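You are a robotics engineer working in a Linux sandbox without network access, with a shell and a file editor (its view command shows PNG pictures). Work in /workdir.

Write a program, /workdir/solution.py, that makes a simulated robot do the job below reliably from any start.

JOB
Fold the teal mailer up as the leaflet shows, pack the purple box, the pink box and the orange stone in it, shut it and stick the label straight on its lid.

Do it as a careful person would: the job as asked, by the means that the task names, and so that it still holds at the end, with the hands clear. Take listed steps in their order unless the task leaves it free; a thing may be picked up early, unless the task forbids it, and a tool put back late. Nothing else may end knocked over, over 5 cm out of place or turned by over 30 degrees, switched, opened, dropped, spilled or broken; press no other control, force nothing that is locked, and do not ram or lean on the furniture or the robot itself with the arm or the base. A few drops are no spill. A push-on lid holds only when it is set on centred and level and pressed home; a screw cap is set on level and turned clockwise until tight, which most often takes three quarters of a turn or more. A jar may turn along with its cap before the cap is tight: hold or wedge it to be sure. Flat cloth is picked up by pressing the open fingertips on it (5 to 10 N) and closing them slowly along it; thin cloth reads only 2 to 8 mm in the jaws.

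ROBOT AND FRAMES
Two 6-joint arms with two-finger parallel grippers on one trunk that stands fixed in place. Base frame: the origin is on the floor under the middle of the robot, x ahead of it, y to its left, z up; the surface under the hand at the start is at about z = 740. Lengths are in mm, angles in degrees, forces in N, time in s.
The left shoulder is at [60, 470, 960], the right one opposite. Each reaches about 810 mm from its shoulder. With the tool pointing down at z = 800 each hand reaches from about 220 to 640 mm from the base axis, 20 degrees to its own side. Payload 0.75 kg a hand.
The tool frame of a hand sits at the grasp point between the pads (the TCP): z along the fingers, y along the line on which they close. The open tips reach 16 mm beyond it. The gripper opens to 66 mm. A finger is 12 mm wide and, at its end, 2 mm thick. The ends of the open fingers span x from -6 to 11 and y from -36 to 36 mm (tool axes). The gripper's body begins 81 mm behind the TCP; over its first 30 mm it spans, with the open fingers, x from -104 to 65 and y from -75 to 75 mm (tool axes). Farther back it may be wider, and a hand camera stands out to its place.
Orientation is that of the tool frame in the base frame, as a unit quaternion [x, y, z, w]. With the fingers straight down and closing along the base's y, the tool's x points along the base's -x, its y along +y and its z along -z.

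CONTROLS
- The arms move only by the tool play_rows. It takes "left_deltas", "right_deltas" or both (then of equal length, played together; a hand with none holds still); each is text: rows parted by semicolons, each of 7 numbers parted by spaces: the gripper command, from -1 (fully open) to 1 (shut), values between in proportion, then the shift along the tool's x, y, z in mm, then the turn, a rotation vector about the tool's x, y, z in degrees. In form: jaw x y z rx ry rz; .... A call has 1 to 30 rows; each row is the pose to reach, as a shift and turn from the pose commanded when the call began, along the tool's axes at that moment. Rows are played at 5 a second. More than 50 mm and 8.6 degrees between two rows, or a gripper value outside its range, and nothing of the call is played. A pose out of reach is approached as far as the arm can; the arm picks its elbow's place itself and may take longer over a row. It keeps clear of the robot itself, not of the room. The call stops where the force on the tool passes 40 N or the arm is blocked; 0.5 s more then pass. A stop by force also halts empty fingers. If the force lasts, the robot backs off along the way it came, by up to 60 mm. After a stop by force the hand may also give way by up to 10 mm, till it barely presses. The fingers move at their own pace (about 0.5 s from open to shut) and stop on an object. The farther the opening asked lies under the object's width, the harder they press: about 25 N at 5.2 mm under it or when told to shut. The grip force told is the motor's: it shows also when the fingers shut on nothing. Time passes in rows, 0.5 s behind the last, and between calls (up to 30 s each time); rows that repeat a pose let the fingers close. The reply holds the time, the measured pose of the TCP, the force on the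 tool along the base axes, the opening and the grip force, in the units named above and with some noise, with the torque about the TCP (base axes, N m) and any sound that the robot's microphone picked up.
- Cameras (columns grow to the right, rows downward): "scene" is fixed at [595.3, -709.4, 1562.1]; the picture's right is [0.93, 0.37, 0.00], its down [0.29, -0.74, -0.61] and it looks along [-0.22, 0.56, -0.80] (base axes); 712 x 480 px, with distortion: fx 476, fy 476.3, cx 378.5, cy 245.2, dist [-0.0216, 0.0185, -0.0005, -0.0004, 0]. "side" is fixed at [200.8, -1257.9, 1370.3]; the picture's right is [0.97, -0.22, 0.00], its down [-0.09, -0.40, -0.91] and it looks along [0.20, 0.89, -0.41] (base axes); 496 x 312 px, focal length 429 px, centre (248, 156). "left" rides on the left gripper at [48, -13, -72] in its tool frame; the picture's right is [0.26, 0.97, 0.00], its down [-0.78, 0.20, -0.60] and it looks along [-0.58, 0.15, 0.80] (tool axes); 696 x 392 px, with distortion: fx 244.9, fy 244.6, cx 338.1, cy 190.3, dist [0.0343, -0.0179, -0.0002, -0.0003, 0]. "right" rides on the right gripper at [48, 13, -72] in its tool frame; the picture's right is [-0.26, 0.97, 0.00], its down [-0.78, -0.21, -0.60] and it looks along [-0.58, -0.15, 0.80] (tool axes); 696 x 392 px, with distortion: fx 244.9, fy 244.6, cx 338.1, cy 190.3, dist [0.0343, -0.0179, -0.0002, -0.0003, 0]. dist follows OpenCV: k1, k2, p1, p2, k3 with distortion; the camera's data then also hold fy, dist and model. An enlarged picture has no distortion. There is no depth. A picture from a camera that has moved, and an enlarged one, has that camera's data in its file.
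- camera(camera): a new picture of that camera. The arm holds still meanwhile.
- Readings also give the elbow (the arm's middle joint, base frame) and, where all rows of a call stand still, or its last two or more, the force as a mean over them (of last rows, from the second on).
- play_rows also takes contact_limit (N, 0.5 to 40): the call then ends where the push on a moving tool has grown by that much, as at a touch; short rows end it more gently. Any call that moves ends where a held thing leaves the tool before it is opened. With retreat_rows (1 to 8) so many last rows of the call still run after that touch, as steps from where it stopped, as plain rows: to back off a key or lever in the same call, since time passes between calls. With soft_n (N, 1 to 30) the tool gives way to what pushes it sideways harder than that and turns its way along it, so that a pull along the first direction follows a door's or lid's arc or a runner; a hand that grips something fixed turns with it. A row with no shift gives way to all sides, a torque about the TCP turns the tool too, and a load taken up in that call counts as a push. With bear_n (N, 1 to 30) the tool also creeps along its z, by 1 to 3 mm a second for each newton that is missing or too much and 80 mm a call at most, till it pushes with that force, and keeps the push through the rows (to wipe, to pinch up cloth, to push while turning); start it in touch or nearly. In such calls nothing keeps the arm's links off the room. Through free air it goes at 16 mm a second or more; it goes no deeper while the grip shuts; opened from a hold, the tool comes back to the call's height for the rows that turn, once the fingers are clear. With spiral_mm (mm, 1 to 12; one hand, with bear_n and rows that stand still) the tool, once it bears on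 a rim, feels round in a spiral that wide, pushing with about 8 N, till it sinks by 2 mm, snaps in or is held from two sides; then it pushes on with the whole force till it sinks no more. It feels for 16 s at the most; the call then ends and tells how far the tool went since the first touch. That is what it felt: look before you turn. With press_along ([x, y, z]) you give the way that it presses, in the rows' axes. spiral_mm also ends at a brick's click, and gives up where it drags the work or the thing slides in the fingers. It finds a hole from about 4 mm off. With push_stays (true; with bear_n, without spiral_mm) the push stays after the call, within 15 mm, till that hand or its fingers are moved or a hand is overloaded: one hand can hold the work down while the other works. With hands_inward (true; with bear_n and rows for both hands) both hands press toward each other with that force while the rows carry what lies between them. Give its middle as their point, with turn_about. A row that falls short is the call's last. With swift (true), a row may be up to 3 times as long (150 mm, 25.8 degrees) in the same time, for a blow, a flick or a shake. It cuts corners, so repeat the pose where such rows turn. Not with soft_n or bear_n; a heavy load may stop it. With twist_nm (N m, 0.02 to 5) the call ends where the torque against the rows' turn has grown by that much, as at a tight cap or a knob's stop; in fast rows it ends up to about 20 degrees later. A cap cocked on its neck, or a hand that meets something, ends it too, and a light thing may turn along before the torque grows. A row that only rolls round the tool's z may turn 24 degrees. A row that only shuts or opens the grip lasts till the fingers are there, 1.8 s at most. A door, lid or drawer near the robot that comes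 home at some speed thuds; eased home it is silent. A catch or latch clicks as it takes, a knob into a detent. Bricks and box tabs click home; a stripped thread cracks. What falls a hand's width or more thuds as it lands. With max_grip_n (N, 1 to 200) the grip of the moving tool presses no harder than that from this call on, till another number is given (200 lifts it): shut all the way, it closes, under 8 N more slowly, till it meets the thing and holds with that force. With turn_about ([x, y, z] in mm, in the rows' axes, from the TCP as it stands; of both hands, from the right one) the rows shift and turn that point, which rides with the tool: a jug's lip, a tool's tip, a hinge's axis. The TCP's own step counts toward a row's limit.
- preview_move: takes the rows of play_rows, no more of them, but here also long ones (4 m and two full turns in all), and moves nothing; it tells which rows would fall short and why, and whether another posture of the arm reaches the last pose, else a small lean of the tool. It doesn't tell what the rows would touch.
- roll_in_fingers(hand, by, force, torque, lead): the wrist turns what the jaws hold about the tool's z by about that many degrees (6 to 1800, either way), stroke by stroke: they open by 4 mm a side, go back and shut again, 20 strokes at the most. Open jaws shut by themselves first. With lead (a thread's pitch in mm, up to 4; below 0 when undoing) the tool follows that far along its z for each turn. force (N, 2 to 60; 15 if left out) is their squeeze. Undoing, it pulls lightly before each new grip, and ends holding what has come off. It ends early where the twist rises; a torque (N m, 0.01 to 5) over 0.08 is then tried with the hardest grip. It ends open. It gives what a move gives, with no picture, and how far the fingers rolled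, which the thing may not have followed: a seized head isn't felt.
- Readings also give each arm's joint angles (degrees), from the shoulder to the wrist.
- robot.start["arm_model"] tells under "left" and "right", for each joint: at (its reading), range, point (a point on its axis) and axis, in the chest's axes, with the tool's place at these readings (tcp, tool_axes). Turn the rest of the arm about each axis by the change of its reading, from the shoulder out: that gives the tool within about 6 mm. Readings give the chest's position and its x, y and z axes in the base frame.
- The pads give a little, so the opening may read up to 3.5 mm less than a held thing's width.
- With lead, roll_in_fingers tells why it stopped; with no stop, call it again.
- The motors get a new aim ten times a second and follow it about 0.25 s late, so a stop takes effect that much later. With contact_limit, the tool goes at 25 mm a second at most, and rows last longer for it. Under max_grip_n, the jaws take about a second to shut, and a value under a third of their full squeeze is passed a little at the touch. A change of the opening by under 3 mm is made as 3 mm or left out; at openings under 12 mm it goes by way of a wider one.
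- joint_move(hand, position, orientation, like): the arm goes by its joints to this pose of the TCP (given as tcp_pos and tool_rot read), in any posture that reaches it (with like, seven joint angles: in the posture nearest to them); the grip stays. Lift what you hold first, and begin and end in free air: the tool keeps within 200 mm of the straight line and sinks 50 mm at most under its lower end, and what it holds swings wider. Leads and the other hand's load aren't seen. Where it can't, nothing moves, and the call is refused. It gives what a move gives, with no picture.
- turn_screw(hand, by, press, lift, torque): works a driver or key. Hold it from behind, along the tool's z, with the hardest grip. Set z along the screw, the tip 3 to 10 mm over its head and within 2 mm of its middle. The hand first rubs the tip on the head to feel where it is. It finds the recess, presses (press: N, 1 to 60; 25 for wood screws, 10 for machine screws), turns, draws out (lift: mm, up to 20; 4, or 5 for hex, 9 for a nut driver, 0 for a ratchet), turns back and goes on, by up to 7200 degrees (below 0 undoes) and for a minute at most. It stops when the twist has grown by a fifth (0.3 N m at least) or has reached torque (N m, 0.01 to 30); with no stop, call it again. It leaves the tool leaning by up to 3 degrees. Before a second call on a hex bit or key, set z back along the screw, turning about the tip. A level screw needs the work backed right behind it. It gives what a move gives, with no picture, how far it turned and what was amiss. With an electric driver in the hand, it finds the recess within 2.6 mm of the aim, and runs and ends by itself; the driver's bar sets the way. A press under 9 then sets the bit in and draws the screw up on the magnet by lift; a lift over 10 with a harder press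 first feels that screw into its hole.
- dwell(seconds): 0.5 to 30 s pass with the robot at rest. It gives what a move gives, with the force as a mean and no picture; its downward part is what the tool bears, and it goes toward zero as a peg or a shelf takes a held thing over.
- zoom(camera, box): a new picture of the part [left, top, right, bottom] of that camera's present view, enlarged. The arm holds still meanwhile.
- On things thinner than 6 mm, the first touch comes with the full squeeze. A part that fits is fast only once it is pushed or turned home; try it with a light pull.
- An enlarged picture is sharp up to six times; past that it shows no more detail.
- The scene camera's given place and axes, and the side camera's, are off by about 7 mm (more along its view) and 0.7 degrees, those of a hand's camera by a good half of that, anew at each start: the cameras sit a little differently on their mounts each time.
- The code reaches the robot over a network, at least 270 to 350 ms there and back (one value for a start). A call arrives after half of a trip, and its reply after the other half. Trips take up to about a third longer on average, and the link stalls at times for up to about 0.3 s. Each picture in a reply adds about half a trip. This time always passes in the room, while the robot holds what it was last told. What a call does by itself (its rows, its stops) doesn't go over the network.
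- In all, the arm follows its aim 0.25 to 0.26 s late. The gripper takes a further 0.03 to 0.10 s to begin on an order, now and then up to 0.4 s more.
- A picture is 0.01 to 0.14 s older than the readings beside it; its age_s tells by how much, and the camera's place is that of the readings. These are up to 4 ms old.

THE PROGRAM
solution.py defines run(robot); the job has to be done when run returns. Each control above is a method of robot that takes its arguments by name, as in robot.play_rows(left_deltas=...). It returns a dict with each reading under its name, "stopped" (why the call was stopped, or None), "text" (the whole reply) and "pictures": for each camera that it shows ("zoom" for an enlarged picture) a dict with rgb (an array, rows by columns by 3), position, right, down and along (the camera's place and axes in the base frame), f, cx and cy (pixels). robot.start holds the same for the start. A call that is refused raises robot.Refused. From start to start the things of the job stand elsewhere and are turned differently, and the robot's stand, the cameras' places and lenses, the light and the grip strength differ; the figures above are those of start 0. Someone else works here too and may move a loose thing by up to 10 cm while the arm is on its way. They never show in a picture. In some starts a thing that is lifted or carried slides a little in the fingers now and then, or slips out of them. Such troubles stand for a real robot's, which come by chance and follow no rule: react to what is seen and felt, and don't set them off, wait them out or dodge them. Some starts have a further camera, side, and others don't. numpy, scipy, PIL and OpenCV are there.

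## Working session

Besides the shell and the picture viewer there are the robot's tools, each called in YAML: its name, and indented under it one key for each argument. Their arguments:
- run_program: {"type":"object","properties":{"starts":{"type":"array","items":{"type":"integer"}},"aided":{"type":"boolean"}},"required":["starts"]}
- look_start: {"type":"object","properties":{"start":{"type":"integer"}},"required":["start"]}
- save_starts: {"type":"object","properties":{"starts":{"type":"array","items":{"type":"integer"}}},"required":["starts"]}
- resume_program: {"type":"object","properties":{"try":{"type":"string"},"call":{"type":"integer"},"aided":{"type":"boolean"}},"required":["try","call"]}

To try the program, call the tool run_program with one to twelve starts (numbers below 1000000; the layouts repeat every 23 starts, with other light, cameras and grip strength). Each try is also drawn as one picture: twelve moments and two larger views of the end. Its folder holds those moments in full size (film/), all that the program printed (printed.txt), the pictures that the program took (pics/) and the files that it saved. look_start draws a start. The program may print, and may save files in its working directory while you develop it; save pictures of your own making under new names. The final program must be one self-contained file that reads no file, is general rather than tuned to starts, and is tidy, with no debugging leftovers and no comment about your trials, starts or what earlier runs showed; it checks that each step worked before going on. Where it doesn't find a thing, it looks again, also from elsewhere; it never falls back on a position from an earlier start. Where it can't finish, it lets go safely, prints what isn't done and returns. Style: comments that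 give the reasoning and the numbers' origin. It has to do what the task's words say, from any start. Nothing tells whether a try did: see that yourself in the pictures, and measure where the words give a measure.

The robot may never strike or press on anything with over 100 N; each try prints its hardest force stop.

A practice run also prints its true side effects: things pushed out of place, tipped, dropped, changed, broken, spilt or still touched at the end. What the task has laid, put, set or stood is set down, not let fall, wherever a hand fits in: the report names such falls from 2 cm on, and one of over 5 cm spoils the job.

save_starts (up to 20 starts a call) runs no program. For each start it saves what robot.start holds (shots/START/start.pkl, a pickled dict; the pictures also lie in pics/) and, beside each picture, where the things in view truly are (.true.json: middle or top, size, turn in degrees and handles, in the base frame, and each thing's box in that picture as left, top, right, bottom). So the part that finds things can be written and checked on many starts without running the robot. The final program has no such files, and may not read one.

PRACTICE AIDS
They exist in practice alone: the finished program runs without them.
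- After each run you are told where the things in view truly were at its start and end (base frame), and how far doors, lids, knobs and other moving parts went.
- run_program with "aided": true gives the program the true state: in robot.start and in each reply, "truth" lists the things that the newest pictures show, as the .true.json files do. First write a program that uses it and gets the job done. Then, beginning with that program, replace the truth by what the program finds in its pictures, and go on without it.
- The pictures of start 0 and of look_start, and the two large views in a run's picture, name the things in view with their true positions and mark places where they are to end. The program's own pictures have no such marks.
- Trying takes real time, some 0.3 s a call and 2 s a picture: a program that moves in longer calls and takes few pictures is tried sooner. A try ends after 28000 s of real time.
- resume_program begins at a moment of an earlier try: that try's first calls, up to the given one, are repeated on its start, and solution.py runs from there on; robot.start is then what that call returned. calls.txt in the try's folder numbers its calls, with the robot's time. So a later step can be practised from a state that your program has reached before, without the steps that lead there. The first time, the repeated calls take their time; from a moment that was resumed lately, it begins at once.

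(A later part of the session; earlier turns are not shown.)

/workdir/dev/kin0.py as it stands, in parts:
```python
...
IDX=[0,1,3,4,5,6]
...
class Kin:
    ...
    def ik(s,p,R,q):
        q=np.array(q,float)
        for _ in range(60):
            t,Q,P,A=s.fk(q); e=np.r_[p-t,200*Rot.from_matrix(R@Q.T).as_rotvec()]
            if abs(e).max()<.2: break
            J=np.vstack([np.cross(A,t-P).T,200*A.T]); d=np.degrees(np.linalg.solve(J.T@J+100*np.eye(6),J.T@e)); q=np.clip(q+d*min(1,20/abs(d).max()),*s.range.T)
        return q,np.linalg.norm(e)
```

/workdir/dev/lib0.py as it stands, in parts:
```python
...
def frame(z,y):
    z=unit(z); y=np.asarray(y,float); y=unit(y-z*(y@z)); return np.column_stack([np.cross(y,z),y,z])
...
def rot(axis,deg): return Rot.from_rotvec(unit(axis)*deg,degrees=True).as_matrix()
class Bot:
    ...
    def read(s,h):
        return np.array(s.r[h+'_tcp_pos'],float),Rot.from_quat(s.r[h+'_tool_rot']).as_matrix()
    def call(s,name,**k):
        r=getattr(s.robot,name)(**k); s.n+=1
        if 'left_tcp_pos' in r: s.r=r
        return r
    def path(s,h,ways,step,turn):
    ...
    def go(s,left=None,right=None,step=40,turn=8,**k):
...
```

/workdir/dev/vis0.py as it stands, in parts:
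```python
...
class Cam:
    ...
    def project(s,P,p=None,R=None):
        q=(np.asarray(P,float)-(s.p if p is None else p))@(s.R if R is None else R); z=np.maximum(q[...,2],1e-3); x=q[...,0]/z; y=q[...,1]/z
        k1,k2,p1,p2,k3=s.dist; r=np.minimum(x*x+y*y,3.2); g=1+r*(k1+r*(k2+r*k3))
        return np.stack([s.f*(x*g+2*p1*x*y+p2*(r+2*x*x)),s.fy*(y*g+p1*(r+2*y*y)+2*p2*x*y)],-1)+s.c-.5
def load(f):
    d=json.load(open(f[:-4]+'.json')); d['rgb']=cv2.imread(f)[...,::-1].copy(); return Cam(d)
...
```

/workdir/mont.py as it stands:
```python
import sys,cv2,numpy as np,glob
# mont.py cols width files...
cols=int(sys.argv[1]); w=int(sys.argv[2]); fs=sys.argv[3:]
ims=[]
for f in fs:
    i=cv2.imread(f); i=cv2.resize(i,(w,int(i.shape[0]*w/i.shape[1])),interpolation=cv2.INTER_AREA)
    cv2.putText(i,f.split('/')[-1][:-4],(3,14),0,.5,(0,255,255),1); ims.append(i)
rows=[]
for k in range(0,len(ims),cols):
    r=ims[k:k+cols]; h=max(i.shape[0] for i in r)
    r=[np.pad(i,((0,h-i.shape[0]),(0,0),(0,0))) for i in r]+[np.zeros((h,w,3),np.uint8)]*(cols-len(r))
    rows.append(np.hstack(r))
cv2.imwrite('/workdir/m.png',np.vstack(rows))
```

run_program:
  starts: [3]

```text
start 3: the program ran to its end; ended at 151 s after 110 calls; force stops 0; side effects: none; picture: runs/006_start3/film.png
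truly, at the start (base frame, mm): teal mailer middle [376.0, 25.0, 741.0], turned -98.0 degrees; purple box middle [508.0, 326.0, 748.0], turned 2.0 degrees; teal mailer inside top [380.0, 25.0, 743.0], turned -98.0 degrees; pink box middle [448.0, -295.0, 748.0], turned 95.0 degrees; orange stone middle [545.0, -173.0, 749.0], turned -21.0 degrees; label middle [529.0, -357.0, 815.0], turned -110.0 degrees; teal mailer left front ear middle [312.0, 148.0, 741.0], turned to -0.0 degrees (shut 90.0, open 0.0); teal mailer right inner wall middle [351.0, -159.0, 741.0], turned to 0.0 degrees (shut 90.0, open 0.0); teal mailer left outer wall middle [393.0, 147.0, 741.0], turned to -0.0 degrees (shut 90.0, open 0.0); teal mailer left wall top middle [397.0, 179.0, 741.0], turned to 0.0 degrees (shut 90.0, open 0.0); teal mailer front wall middle [296.0, 37.0, 741.0], turned to -0.0 degrees (shut 90.0, open 0.0); teal mailer right wall top middle [355.0, -128.0, 741.0], turned to 0.0 degrees (shut 90.0, open 0.0); teal mailer left inner wall middle [402.0, 210.0, 741.0], turned to 0.0 degrees (shut 90.0, open 0.0); teal mailer right outer wall middle [359.0, -96.0, 741.0], turned to -0.0 degrees (shut 90.0, open 0.0); teal mailer right back ear middle [440.0, -97.0, 741.0], turned to 0.0 degrees (shut 90.0, open 0.0); teal mailer left back ear middle [471.0, 126.0, 741.0], turned to 0.0 degrees (shut 90.0, open 0.0)
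truly, at the end (base frame, mm): teal mailer middle [378.0, 24.0, 742.0], turned -98.0 degrees; purple box middle [508.0, 326.0, 748.0], turned 2.0 degrees; teal mailer inside top [382.0, 23.0, 743.0], turned -98.0 degrees; pink box middle [448.0, -295.0, 748.0], turned 95.0 degrees; orange stone middle [545.0, -173.0, 749.0], turned -21.0 degrees; label middle [529.0, -357.0, 815.0], turned -110.0 degrees; teal mailer front wall middle [297.0, 35.0, 742.0], turned to 0.0 degrees (shut 90.0, open 0.0); teal mailer right front ear middle [284.0, -77.0, 742.0], turned to 0.0 degrees (shut 90.0, open 0.0); teal mailer right outer wall middle [362.0, -98.0, 742.0], turned to 0.0 degrees (shut 90.0, open 0.0); teal mailer right wall top middle [357.0, -130.0, 742.0], turned to 0.0 degrees (shut 90.0, open 0.0); teal mailer right back ear middle [442.0, -99.0, 742.0], turned to 0.0 degrees (shut 90.0, open 0.0); teal mailer back wall middle [459.0, 13.0, 742.0], turned to -0.0 degrees (shut 90.0, open 0.0); teal mailer right inner wall middle [353.0, -161.0, 742.0], turned to 0.0 degrees (shut 90.0, open 0.0); teal mailer left front ear middle [314.0, 146.0, 742.0], turned to 0.0 degrees (shut 90.0, open 0.0); teal mailer left outer wall middle [394.0, 145.0, 742.0], turned to 0.0 degrees (shut 90.0, open 0.0); teal mailer left back ear middle [472.0, 125.0, 742.0], turned to 0.0 degrees (shut 90.0, open 0.0)
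truly, parts that move: teal mailer left front ear turns from 90 (shut) to 0 (open) degrees: -0 at the start, -0 to -0 on the way, 0 at the end; teal mailer right inner wall turns from 90 (shut) to 0 (open) degrees: 0 at the start, 0 to 0 on the way, 0 at the end; teal mailer left outer wall turns from 90 (shut) to 0 (open) degrees: -0 at the start, -0 to -0 on the way, 0 at the end; teal mailer left wall top turns from 90 (shut) to 0 (open) degrees: 0 at the start, 0 to 0 on the way, -0 at the end; teal mailer front wall turns from 90 (shut) to 0 (open) degrees: -0 at the start, -0 to -0 on the way, 0 at the end; teal mailer right wall top turns from 90 (shut) to 0 (open) degrees: 0 at the start, 0 to 0 on the way, 0 at the end; teal mailer left inner wall turns from 90 (shut) to 0 (open) degrees: 0 at the start, 0 to 0 on the way, -0 at the end; teal mailer right outer wall turns from 90 (shut) to 0 (open) degrees: -0 at the start, -0 to -0 on the way, 0 at the end
99  left read [330.9  94.7 771.4] -cmd [ 0.9 -5.3  6.4] [-0.2 -0.3 -0.3] F [0.6 0.3 0.9] q [54.2 37.5  0.  91.9 -0.1 50.2 53.9] o 0.0
100  left read [331.5  95.1 765.7] -cmd [ 1.5 -4.9  5.7] [-0.2 -0.3 -0.2] F [ 0.2 -0.5  2.2] q [54.1 38.2  0.  91.9 -0.1 49.5 53.9] o 0.0
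101  left read [331.4  95.  760.4] -cmd [ 1.4 -5.   5.4] [-0.3 -0.5 -0.2] F [0.6 0.3 1.3] q [54.1 38.8  0.  92.1 -0.1 48.7 54. ] o 0.0
102  left read [331.6  94.9 759. ] -cmd [ 1.6 -5.1  9. ] [-0.3 -0.3 -0.2] F [-1.2  0.3  8.1] q [54.1 39.   0.  92.1 -0.1 48.4 54. ] o 0.0
103  left read [331.8  94.7 758.9] -cmd [ 1.8 -5.3 13.9] [-0.3 -0.5 -0.2] F [-5.1  6.5 20.6] q [54.1 39.   0.  92.1 -0.1 48.3 54. ] o 0.0
104  left read [332.4  93.8 758.9] -cmd [ 2.4 -6.2 18.9] [-0.7 -0.7 -0.1] F [-7.1  8.9 28.9] q [54.1 39.   0.  92.1 -0.1 48.  54. ] o 0.0
105  left read [333.2  92.7 758.9] -cmd [ 3.2 -7.3 23.9] [-1.  -0.9 -0.1] F [-9.9 12.5 36.6] q [54.1 39.   0.  92.1 -0.1 47.6 54. ] o 0.0
106  left read [329.  100.9 779.7] -cmd [ -1.    0.9 -10.3] [ 1.   0.5 -0.1] F [ 1.8 -2.6 -3.5] q [54.  36.3  0.  92.2 -0.2 52.5 54. ] o 0.0
STOP stopped in row 2 (left hand): the force on the tool changed by as much as was asked; the commanded pose now lies on the row's line, as far along as the tool got
107 cl left read [333.2  96.7 758.9] -cmd [ 3.2 -3.3 28.9] [-0.3 -0.3 -0.1] F [ 1.  -1.1  3.1] q [53.8 38.9  0.  92.2  0.  48.4 53.7] o 0.0
108  left read [329.5 100.9 779.5] -cmd [-3.7  4.2 -9.4] [1.1 0.8 0.1] F [ 1.8 -2.3 -3.3] q [53.9 36.4  0.  92.2 -0.1 52.4 53.9] o 0.0
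109  left read [329.1 -66.4 840.3] -cmd [ -0.9 183.6 -59.7] [-0.1 -0.1 -0.2] F [-2.1  4.1  0.5] q [63.4 68.6  0.  16.4  0.  94.9 63.1] o 0.0
110  left read [329.1 -34.8 825.8] -cmd [  0.    1.6 -14.5] [1.5 0.7 0.5] F [ 5.2 -9.3 -1.7] q [62.  56.   0.  44.2  0.  81.4 62.1] o 0.0
```

```bash
cd /workdir; grep -v -E "^(left_|right_|chest)" runs/006_start3/out.txt | cut -c1-500; cat > t8.py <<'E'
import sys; sys.path.insert(0,'dev')
from kin0 import *
import pickle
np.set_printoptions(precision=2,suppress=True,linewidth=200)
log,start=pickle.load(open('runs/006_start3/log.pkl','rb'))
for h in ('left',):
    K=Kin(start['arm_model'][h],start['chest position']); qp=None
    for k,(r,cmd) in enumerate(log):
        q=np.array(r[h+'_joint angles'])[IDX]
        qr,_=K.ik(np.array(r[h+'_tcp_pos']),Rot.from_quat(r[h+'_tool_rot']).as_matrix(),q)
        qc,_=K.ik(*cmd[h],q)
        if qp is not None and (k<17 or 32<k<64): print(k,'dcmd',qc-qp,'err',qr-qc,(np.array(r[h+'_tcp_pos'])-cmd[h][0]).round(1),r[h+'_ft_force'])
        qp=qc
E
python3 t8.py; python3 mont.py 3 696 $(ls runs/006_start3/pics/*_right.png | tail -3)
```

```text
107 [('stopped', "stopped in row 2 (left hand): the force on the tool changed by as much as was asked; the commanded pose now lies on the row's line, as far along as the tool got"), ('t', 146.1), ("left joints allow a turn about the tool's z of", [230.0, -120.0]), ('stopped in row 2 (left hand)', "the force on the tool changed by as much as was asked; the commanded pose now lies on the row's line, as far along as the tool got")]
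t: 146.1
left joints allow a turn about the tool's z of: [230.0, -120.0]
stopped in row 2 (left hand): the force on the tool changed by as much as was asked; the commanded pose now lies on the row's line, as far along as the tool got
109 [('stopped', None), ('t', 149.3), ('left hand out of reach, approached as far as the arm can', 'row 5 (row 5: joint 2 at its end (1 is at the shoulder); short by 7.0 mm and 0.0 degrees)'), ("left joints allow a turn about the tool's z of", [230.0, -110.0])]
t: 149.3
left hand out of reach, approached as far as the arm can: row 5 (row 5: joint 2 at its end (1 is at the shoulder); short by 7.0 mm and 0.0 degrees)
left joints allow a turn about the tool's z of: [230.0, -110.0]
1 dcmd [-0.31  0.31 -0.54 -0.35  0.31  0.13] err [ 0.22 -0.4   0.43  1.44 -0.44 -1.11] [-1.3 -1.2  2.1] [-3.3, 2.6, 0.9]
2 dcmd [-0.31  0.3  -0.54 -0.33  0.31  0.12] err [ 0.38 -0.5   0.7   1.69 -0.6  -1.37] [-2.9 -1.3  1.8] [-3.3, 2.7, 1.6]
3 dcmd [-0.3   0.3  -0.55 -0.35  0.32  0.15] err [ 0.42 -0.63  0.7   1.44 -0.65 -1.09] [-2.8 -1.5  2.7] [-3.3, 3.4, 1.9]
4 dcmd [-0.29  0.31 -0.55 -0.33  0.31  0.13] err [ 0.32 -0.5   0.65  1.28 -0.59 -0.91] [-2.4 -0.9  1.8] [-4.0, 2.2, 1.2]
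5 dcmd [-0.29  0.31 -0.56 -0.34  0.32  0.14] err [ 0.47 -0.44  0.51  1.36 -0.58 -0.93] [-2.7 -2.4  2.1] [-3.5, 2.0, 0.9]
6 dcmd [-0.28  0.31 -0.57 -0.35  0.32  0.15] err [ 0.46 -0.57  0.49  1.04 -0.51 -0.49] [-2.6 -2.4  3.1] [-4.1, 2.6, 2.0]
7 dcmd [ 0.29 -0.31  0.55  0.3  -0.31 -0.1 ] err [ 0.13 -0.22 -0.18  0.57  0.06 -0.07] [ 0.3 -2.5  3.1] [-2.2, 1.1, 1.2]
8 dcmd [ 0.29 -0.31  0.55  0.29 -0.31 -0.09] err [-0.09  0.07 -0.72 -0.02  0.36  0.23] [ 2.9 -2.5  3. ] [1.7, -1.2, -0.4]
9 dcmd [ 0.3  -0.3   0.55  0.32 -0.32 -0.11] err [-0.03  0.41 -0.73 -0.19  0.52  0.56] [ 1.5 -2.3  0.1] [2.9, -1.4, 0.1]
10 dcmd [ 0.3  -0.3   0.55  0.36 -0.32 -0.15] err [-0.08  0.69 -0.8  -0.12  0.47  0.51] [ 1.8 -2.  -1.8] [2.4, -2.2, -0.5]
11 dcmd [ 0.3  -0.3   0.55  0.37 -0.32 -0.15] err [-0.09  0.96 -0.52  0.17  0.33  0.12] [ 0.4 -0.6 -5.1] [4.1, -3.6, -1.6]
12 dcmd [ 0.31 -0.3   0.54  0.34 -0.32 -0.12] err [-0.11  1.23 -0.83  0.1   0.5   0.11] [ 1.  -1.5 -5.8] [5.0, -3.5, -2.8]
13 dcmd [ 0.31 -0.3   0.53  0.34 -0.31 -0.12] err [-0.23  1.16 -0.57  0.47  0.42 -0.28] [ 0.8 -0.2 -6.2] [4.9, -3.5, -2.6]
14 dcmd [ 0.31 -0.3   0.52  0.32 -0.31 -0.1 ] err [-0.11  0.98 -0.52  0.23  0.47 -0.03] [ 0.  -0.6 -5.2] [4.5, -3.4, -2.3]
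15 dcmd [-0.31  0.29 -0.53 -0.34  0.31  0.11] err [ 0.11  0.66  0.03  0.57  0.18 -0.1 ] [-2.6 -0.1 -5.1] [0.8, -1.2, -2.9]
16 dcmd [-0.31  0.3  -0.54 -0.33  0.31  0.11] err [ 0.06  0.32  0.15 -0.09  0.12  0.45] [-2.1  0.9 -3.4] [-1.0, 0.4, -1.7]
33 dcmd [-0.   -0.42 -0.08 -0.97  0.33  1.04] err [ 0.16  0.27 -0.21  0.15  0.08  0.14] [-0.6 -1.6 -1. ] [0.7, -1.8, -0.8]
34 dcmd [-0.   -0.43 -0.07 -0.92  0.33  0.99] err [ 0.15  0.68 -0.09  0.73 -0.15 -0.52] [-1.1 -1.  -4.4] [1.6, -1.8, -3.3]
35 dcmd [-0.   -0.42 -0.08 -0.91  0.34  0.98] err [ 0.13  0.97 -0.02  0.75 -0.1  -0.47] [-2.  -0.2 -7.1] [2.9, -2.4, -2.8]
36 dcmd [ 0.   -0.42 -0.1  -0.93  0.36  1.01] err [ 0.14  0.88  0.14  0.48 -0.07 -0.11] [-2.8  0.6 -7.4] [0.6, -1.1, -3.8]
37 dcmd [ 0.   -0.42 -0.1  -0.88  0.36  0.95] err [ 0.18  0.9   0.28  0.42 -0.23  0.04] [-3.2  1.1 -8.2] [1.2, -0.8, -3.7]
38 dcmd [-0.   -0.41 -0.11 -0.84  0.37  0.91] err [ 0.13  0.79  0.32  0.36  0.01 -0.12] [-3.7  1.4 -7.7] [0.5, -1.1, -4.1]
39 dcmd [ 0.    0.42  0.09  0.81 -0.36 -0.88] err [0.12 0.37 0.18 0.01 0.41 0.37] [-3.6  0.6 -4.1] [-0.1, -0.2, -0.4]
40 dcmd [-0.    0.42  0.1   0.88 -0.36 -0.95] err [ 0.06 -0.    0.    0.07  0.54  0.13] [-2.2 -0.4 -0.3] [0.7, -0.9, 0.1]
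41 dcmd [-0.    0.41  0.1   0.9  -0.35 -0.97] err [ 0.12 -0.44 -0.12 -0.28  0.55  0.59] [-1.3 -1.5  3.6] [0.3, 0.3, 1.1]
42 dcmd [-0.    0.41  0.1   0.94 -0.35 -1.01] err [ 0.17 -0.74 -0.11  0.1   0.28  0.27] [-0.3 -2.6  6.4] [0.6, -0.1, 0.7]
43 dcmd [ 0.    0.43  0.08  0.93 -0.34 -1.  ] err [ 0.12 -0.53 -0.23 -0.04  0.47  0.39] [-0.3 -2.5  5.2] [-0.2, 0.7, 2.2]
44 dcmd [-0.    0.42  0.09  1.01 -0.34 -1.08] err [ 0.15 -0.57 -0.17  0.31  0.25 -0.08] [ 0.  -2.8  5.5] [0.8, -0.8, 3.0]
45 dcmd [ 0.    0.43  0.07  0.97 -0.32 -1.04] err [ 0.13 -0.71 -0.16  0.43  0.32 -0.05] [ 0.1 -3.   6.6] [0.4, -0.6, 2.2]
46 dcmd [ 0.    0.43  0.07  1.03 -0.32 -1.1 ] err [ 0.08 -0.67 -0.26  0.02  0.55  0.11] [ 0.1 -2.8  6.5] [0.0, 0.0, 2.4]
47 dcmd [-0.   -0.43 -0.07 -0.98  0.31  1.05] err [ 0.03 -0.25 -0.12  0.73  0.19 -0.65] [ 0.2 -1.9  3. ] [0.1, -0.3, -0.6]
48 dcmd [ 0.   -0.43 -0.08 -1.03  0.32  1.1 ] err [ 0.05  0.19 -0.1   0.23  0.09  0.07] [-0.4 -0.7 -0.9] [0.1, -1.0, -1.4]
49 dcmd [-0. -0. -0. -0.  0.  0.] err [ 0.03  0.17 -0.12  0.18  0.15  0.01] [-0.4 -0.7 -0.7] [0.1, -0.6, -1.2]
50 dcmd [  4.41   4.69   0.21   7.6  -13.15  -4.45] err [-0.23 -0.83 -0.04 -1.57  0.61  1.7 ] [ 1.2 -0.1  6.1] [0.0, 1.4, 1.8]
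51 dcmd [ -4.72  -2.4   -4.11   8.73  12.76 -14.07] err [-0.05  1.05  0.22  0.44  0.01 -0.3 ] [-2.4  2.3 -9.8] [0.7, -1.6, -2.5]
52 dcmd [-0.45 -5.88  6.3   2.62 -1.35  1.29] err [ 0.1   0.76 -0.5  -0.72  0.56  0.81] [-1.2 -1.8 -3.9] [3.8, -2.8, -1.6]
53 dcmd [  2.36  -3.32   0.95 -45.21  -0.69  45.33] err [ 0.04  0.72 -0.18  1.51 -0.33 -1.01] [ 0.  -1.9 -3.6] [2.6, -3.3, -3.1]
54 dcmd [ -2.88  -0.02   7.68  55.74   0.79 -53.7 ] err [ 0.19  0.51 -0.27  0.04 -0.26 -0.33] [ 0.4 -1.1 -2.5] [2.8, -1.8, -1.0]
55 dcmd [ -0.01  13.14 -12.63  -7.54   6.39   3.16] err [ 0.39 -0.44  0.07  0.09 -0.34  0.3 ] [-0.8 -2.2  3.2] [-2.2, 1.5, 1.9]
56 dcmd [ -3.76  -6.47   0.51 -26.96   6.43  22.01] err [-0.04  0.52 -0.2   0.87 -0.12 -0.49] [ 0.8 -1.3 -2.2] [3.9, -2.5, -3.4]
57 dcmd [  5.76  -3.25   1.75 -12.03  -9.23  24.15] err [-0.35  0.5  -0.09  0.33  0.57 -0.12] [-0.4  2.1 -3.8] [2.0, -2.3, -2.2]
58 dcmd [ -2.86  -4.79   9.04  31.22  -2.51 -46.15] err [ 0.2   0.57 -0.24 -0.34  0.13  0.67] [-1.2 -1.2 -3.2] [4.2, -4.0, -2.9]
59 dcmd [  7.75   2.28  -1.76 -33.28  -8.98  42.22] err [-0.06 -0.65  0.46  0.27  0.3   0.01] [-1.9  1.7  2.1] [-1.9, 2.3, 1.8]
60 dcmd [ -4.42   2.92 -11.88   2.74  18.53  -8.35] err [ 0.01 -0.76  0.84  0.48 -0.54 -0.52] [-1.6  1.6  2.2] [-3.4, 2.1, 1.0]
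61 dcmd [-4.83  8.51 -4.28  8.35  1.65 -3.03] err [ 0.13 -0.48  0.49  0.41 -0.23 -0.32] [-1.7 -0.1  1.9] [-3.5, 2.1, 1.8]
62 dcmd [  0.22  -3.08  11.61  18.79  -9.45 -30.61] err [-0.05  1.21 -0.89  0.31  0.78 -0.63] [ 0.1 -2.6 -4.9] [3.8, -1.9, -3.5]
63 dcmd [  2.54   0.69 -15.24 -23.86   9.22  28.58] err [-0.02  0.16  0.52  0.4  -0.06 -0.03] [-2.6  1.9 -3.9] [-0.9, 0.9, -1.2]
```

View /workdir/m.png

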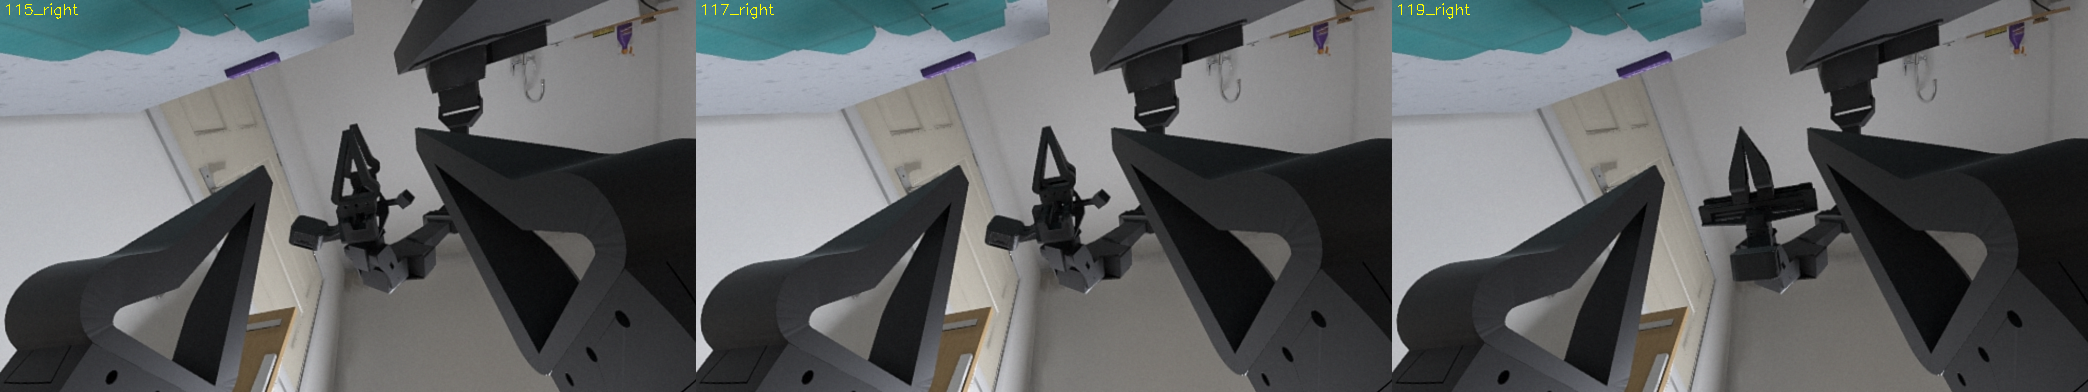

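```bash
cd /workdir; cat > solution.py <<'E'
import sys; sys.path.insert(0,'/workdir/dev')
from lib0 import *
from vis0 import *
def run(robot):
    b=Bot(robot); log=[]
    b.go(left=[([330,120,1000],frame([0,0,-1],[0,1,0]))],right=[([330,-330,1000],frame([0,1,-1],[1,0,0])@rot([0,0,1],180))])
    b.go(right=[([330,-300,900],frame([0,1,-.55],[1,0,0])@rot([0,0,1],180))])
    for jaw,y in [(-1,[1,0,0]),(1,[1,0,0]),(1,[0,1,0])]:
        b.go(left=[([330,120,860],frame([0,0,-1],y),jaw)]*3)
        r=b.call('zoom',camera='right',box=[250,60,430,230]); log.append((r['pictures']['zoom'],b.read('left')))
    pickle.dump(log,open('log.pkl','wb'))
E
```

```text
(no output)
```

run_program:
  starts: [3]

```text
start 3: the program ran to its end; ended at 16 s after 8 calls; force stops 0; side effects: none; picture: runs/007_start3/film.png
truly, at the start (base frame, mm): teal mailer middle [376.0, 25.0, 741.0], turned -98.0 degrees; purple box middle [508.0, 326.0, 748.0], turned 2.0 degrees; teal mailer inside top [380.0, 25.0, 743.0], turned -98.0 degrees; pink box middle [448.0, -295.0, 748.0], turned 95.0 degrees; orange stone middle [545.0, -173.0, 749.0], turned -21.0 degrees; label middle [529.0, -357.0, 815.0], turned -110.0 degrees; teal mailer left front ear middle [312.0, 148.0, 741.0], turned to -0.0 degrees (shut 90.0, open 0.0); teal mailer right inner wall middle [351.0, -159.0, 741.0], turned to 0.0 degrees (shut 90.0, open 0.0); teal mailer left outer wall middle [393.0, 147.0, 741.0], turned to -0.0 degrees (shut 90.0, open 0.0); teal mailer left wall top middle [397.0, 179.0, 741.0], turned to 0.0 degrees (shut 90.0, open 0.0); teal mailer front wall middle [296.0, 37.0, 741.0], turned to -0.0 degrees (shut 90.0, open 0.0); teal mailer right wall top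 middle [355.0, -128.0, 741.0], turned to 0.0 degrees (shut 90.0, open 0.0); teal mailer left inner wall middle [402.0, 210.0, 741.0], turned to 0.0 degrees (shut 90.0, open 0.0); teal mailer right outer wall middle [359.0, -96.0, 741.0], turned to -0.0 degrees (shut 90.0, open 0.0); teal mailer right back ear middle [440.0, -97.0, 741.0], turned to 0.0 degrees (shut 90.0, open 0.0); teal mailer left back ear middle [471.0, 126.0, 741.0], turned to 0.0 degrees (shut 90.0, open 0.0)
truly, at the end (base frame, mm): teal mailer middle [376.0, 25.0, 741.0], turned -98.0 degrees; purple box middle [508.0, 326.0, 748.0], turned 2.0 degrees; teal mailer inside top [380.0, 25.0, 743.0], turned -98.0 degrees; pink box middle [448.0, -295.0, 748.0], turned 95.0 degrees; orange stone middle [545.0, -173.0, 749.0], turned -21.0 degrees; label middle [529.0, -357.0, 815.0], turned -110.0 degrees; teal mailer left front ear middle [312.0, 148.0, 741.0], turned to -0.0 degrees (shut 90.0, open 0.0); teal mailer left outer wall middle [393.0, 147.0, 741.0], turned to -0.0 degrees (shut 90.0, open 0.0); teal mailer left wall top middle [397.0, 179.0, 741.0], turned to 0.0 degrees (shut 90.0, open 0.0); teal mailer front wall middle [296.0, 37.0, 741.0], turned to -0.0 degrees (shut 90.0, open 0.0); teal mailer left inner wall middle [402.0, 210.0, 741.0], turned to 0.0 degrees (shut 90.0, open 0.0); teal mailer left back ear middle [471.0, 126.0, 741.0], turned to 0.0 degrees (shut 90.0, open 0.0); teal mailer back wall middle [457.0, 14.0, 741.0], turned to -0.0 degrees (shut 90.0, open 0.0); teal mailer right inner wall middle [351.0, -159.0, 741.0], turned to 0.0 degrees (shut 90.0, open 0.0); teal mailer right wall top middle [355.0, -128.0, 741.0], turned to 0.0 degrees (shut 90.0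, open 0.0); teal mailer right front ear middle [281.0, -75.0, 741.0], turned to -0.0 degrees (shut 90.0, open 0.0)
truly, parts that move: teal mailer left front ear turns from 90 (shut) to 0 (open) degrees: -0 at the start, -0 to -0 on the way, -0 at the end; teal mailer right inner wall turns from 90 (shut) to 0 (open) degrees: 0 at the start, 0 to 0 on the way, 0 at the end; teal mailer left outer wall turns from 90 (shut) to 0 (open) degrees: -0 at the start, -0 to -0 on the way, -0 at the end; teal mailer left wall top turns from 90 (shut) to 0 (open) degrees: 0 at the start, 0 to 0 on the way, 0 at the end; teal mailer front wall turns from 90 (shut) to 0 (open) degrees: -0 at the start, -0 to -0 on the way, -0 at the end; teal mailer right wall top turns from 90 (shut) to 0 (open) degrees: 0 at the start, 0 to 0 on the way, 0 at the end; teal mailer left inner wall turns from 90 (shut) to 0 (open) degrees: 0 at the start, 0 to 0 on the way, 0 at the end; teal mailer right outer wall turns from 90 (shut) to 0 (open) degrees: -0 at the start, -0 to -0 on the way, -0 at the end
```

```bash
cd /workdir; cat > t9.py <<'E'
import sys; sys.path.insert(0,'dev')
from vis0 import *
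import pickle,glob
log=pickle.load(open(sorted(glob.glob('runs/*/log.pkl'))[-1],'rb')); ims=[]
for k,(pic,(p,R)) in enumerate(log):
    cam=Cam(pic); ax=1 if k<2 else 0
    A,Z=np.meshgrid(np.arange(-130,130,.5),np.arange(-230,50,.5))
    uv=cam.project(p+A[...,None]*R[:,ax]+Z[...,None]*R[:,2]); im=cv2.remap(cam.rgb,uv[...,0].astype('f4'),uv[...,1].astype('f4'),cv2.INTER_CUBIC)[...,::-1].copy()
    im=(255*(im/255.)**.6).astype('u1')
    for a in range(-120,130,20): cv2.putText(im,str(a),((a+130)*2-10,555),0,.35,(0,0,255)); cv2.line(im,((a+130)*2,530),((a+130)*2,544),(0,0,255))
    for z in range(-220,50,20): cv2.putText(im,str(z),(12,(z+230)*2+4),0,.35,(0,0,255)); cv2.line(im,(0,(z+230)*2),(10,(z+230)*2),(0,0,255))
    ims.append(im); print(cam.p-p)
cv2.imwrite('m.png',np.hstack(ims))
E
python3 t9.py
```

```text
[  -8.8 -502.8   30.5]
[  -8.8 -503.2   31.4]
[  -8.6 -504.4   34.9]
```

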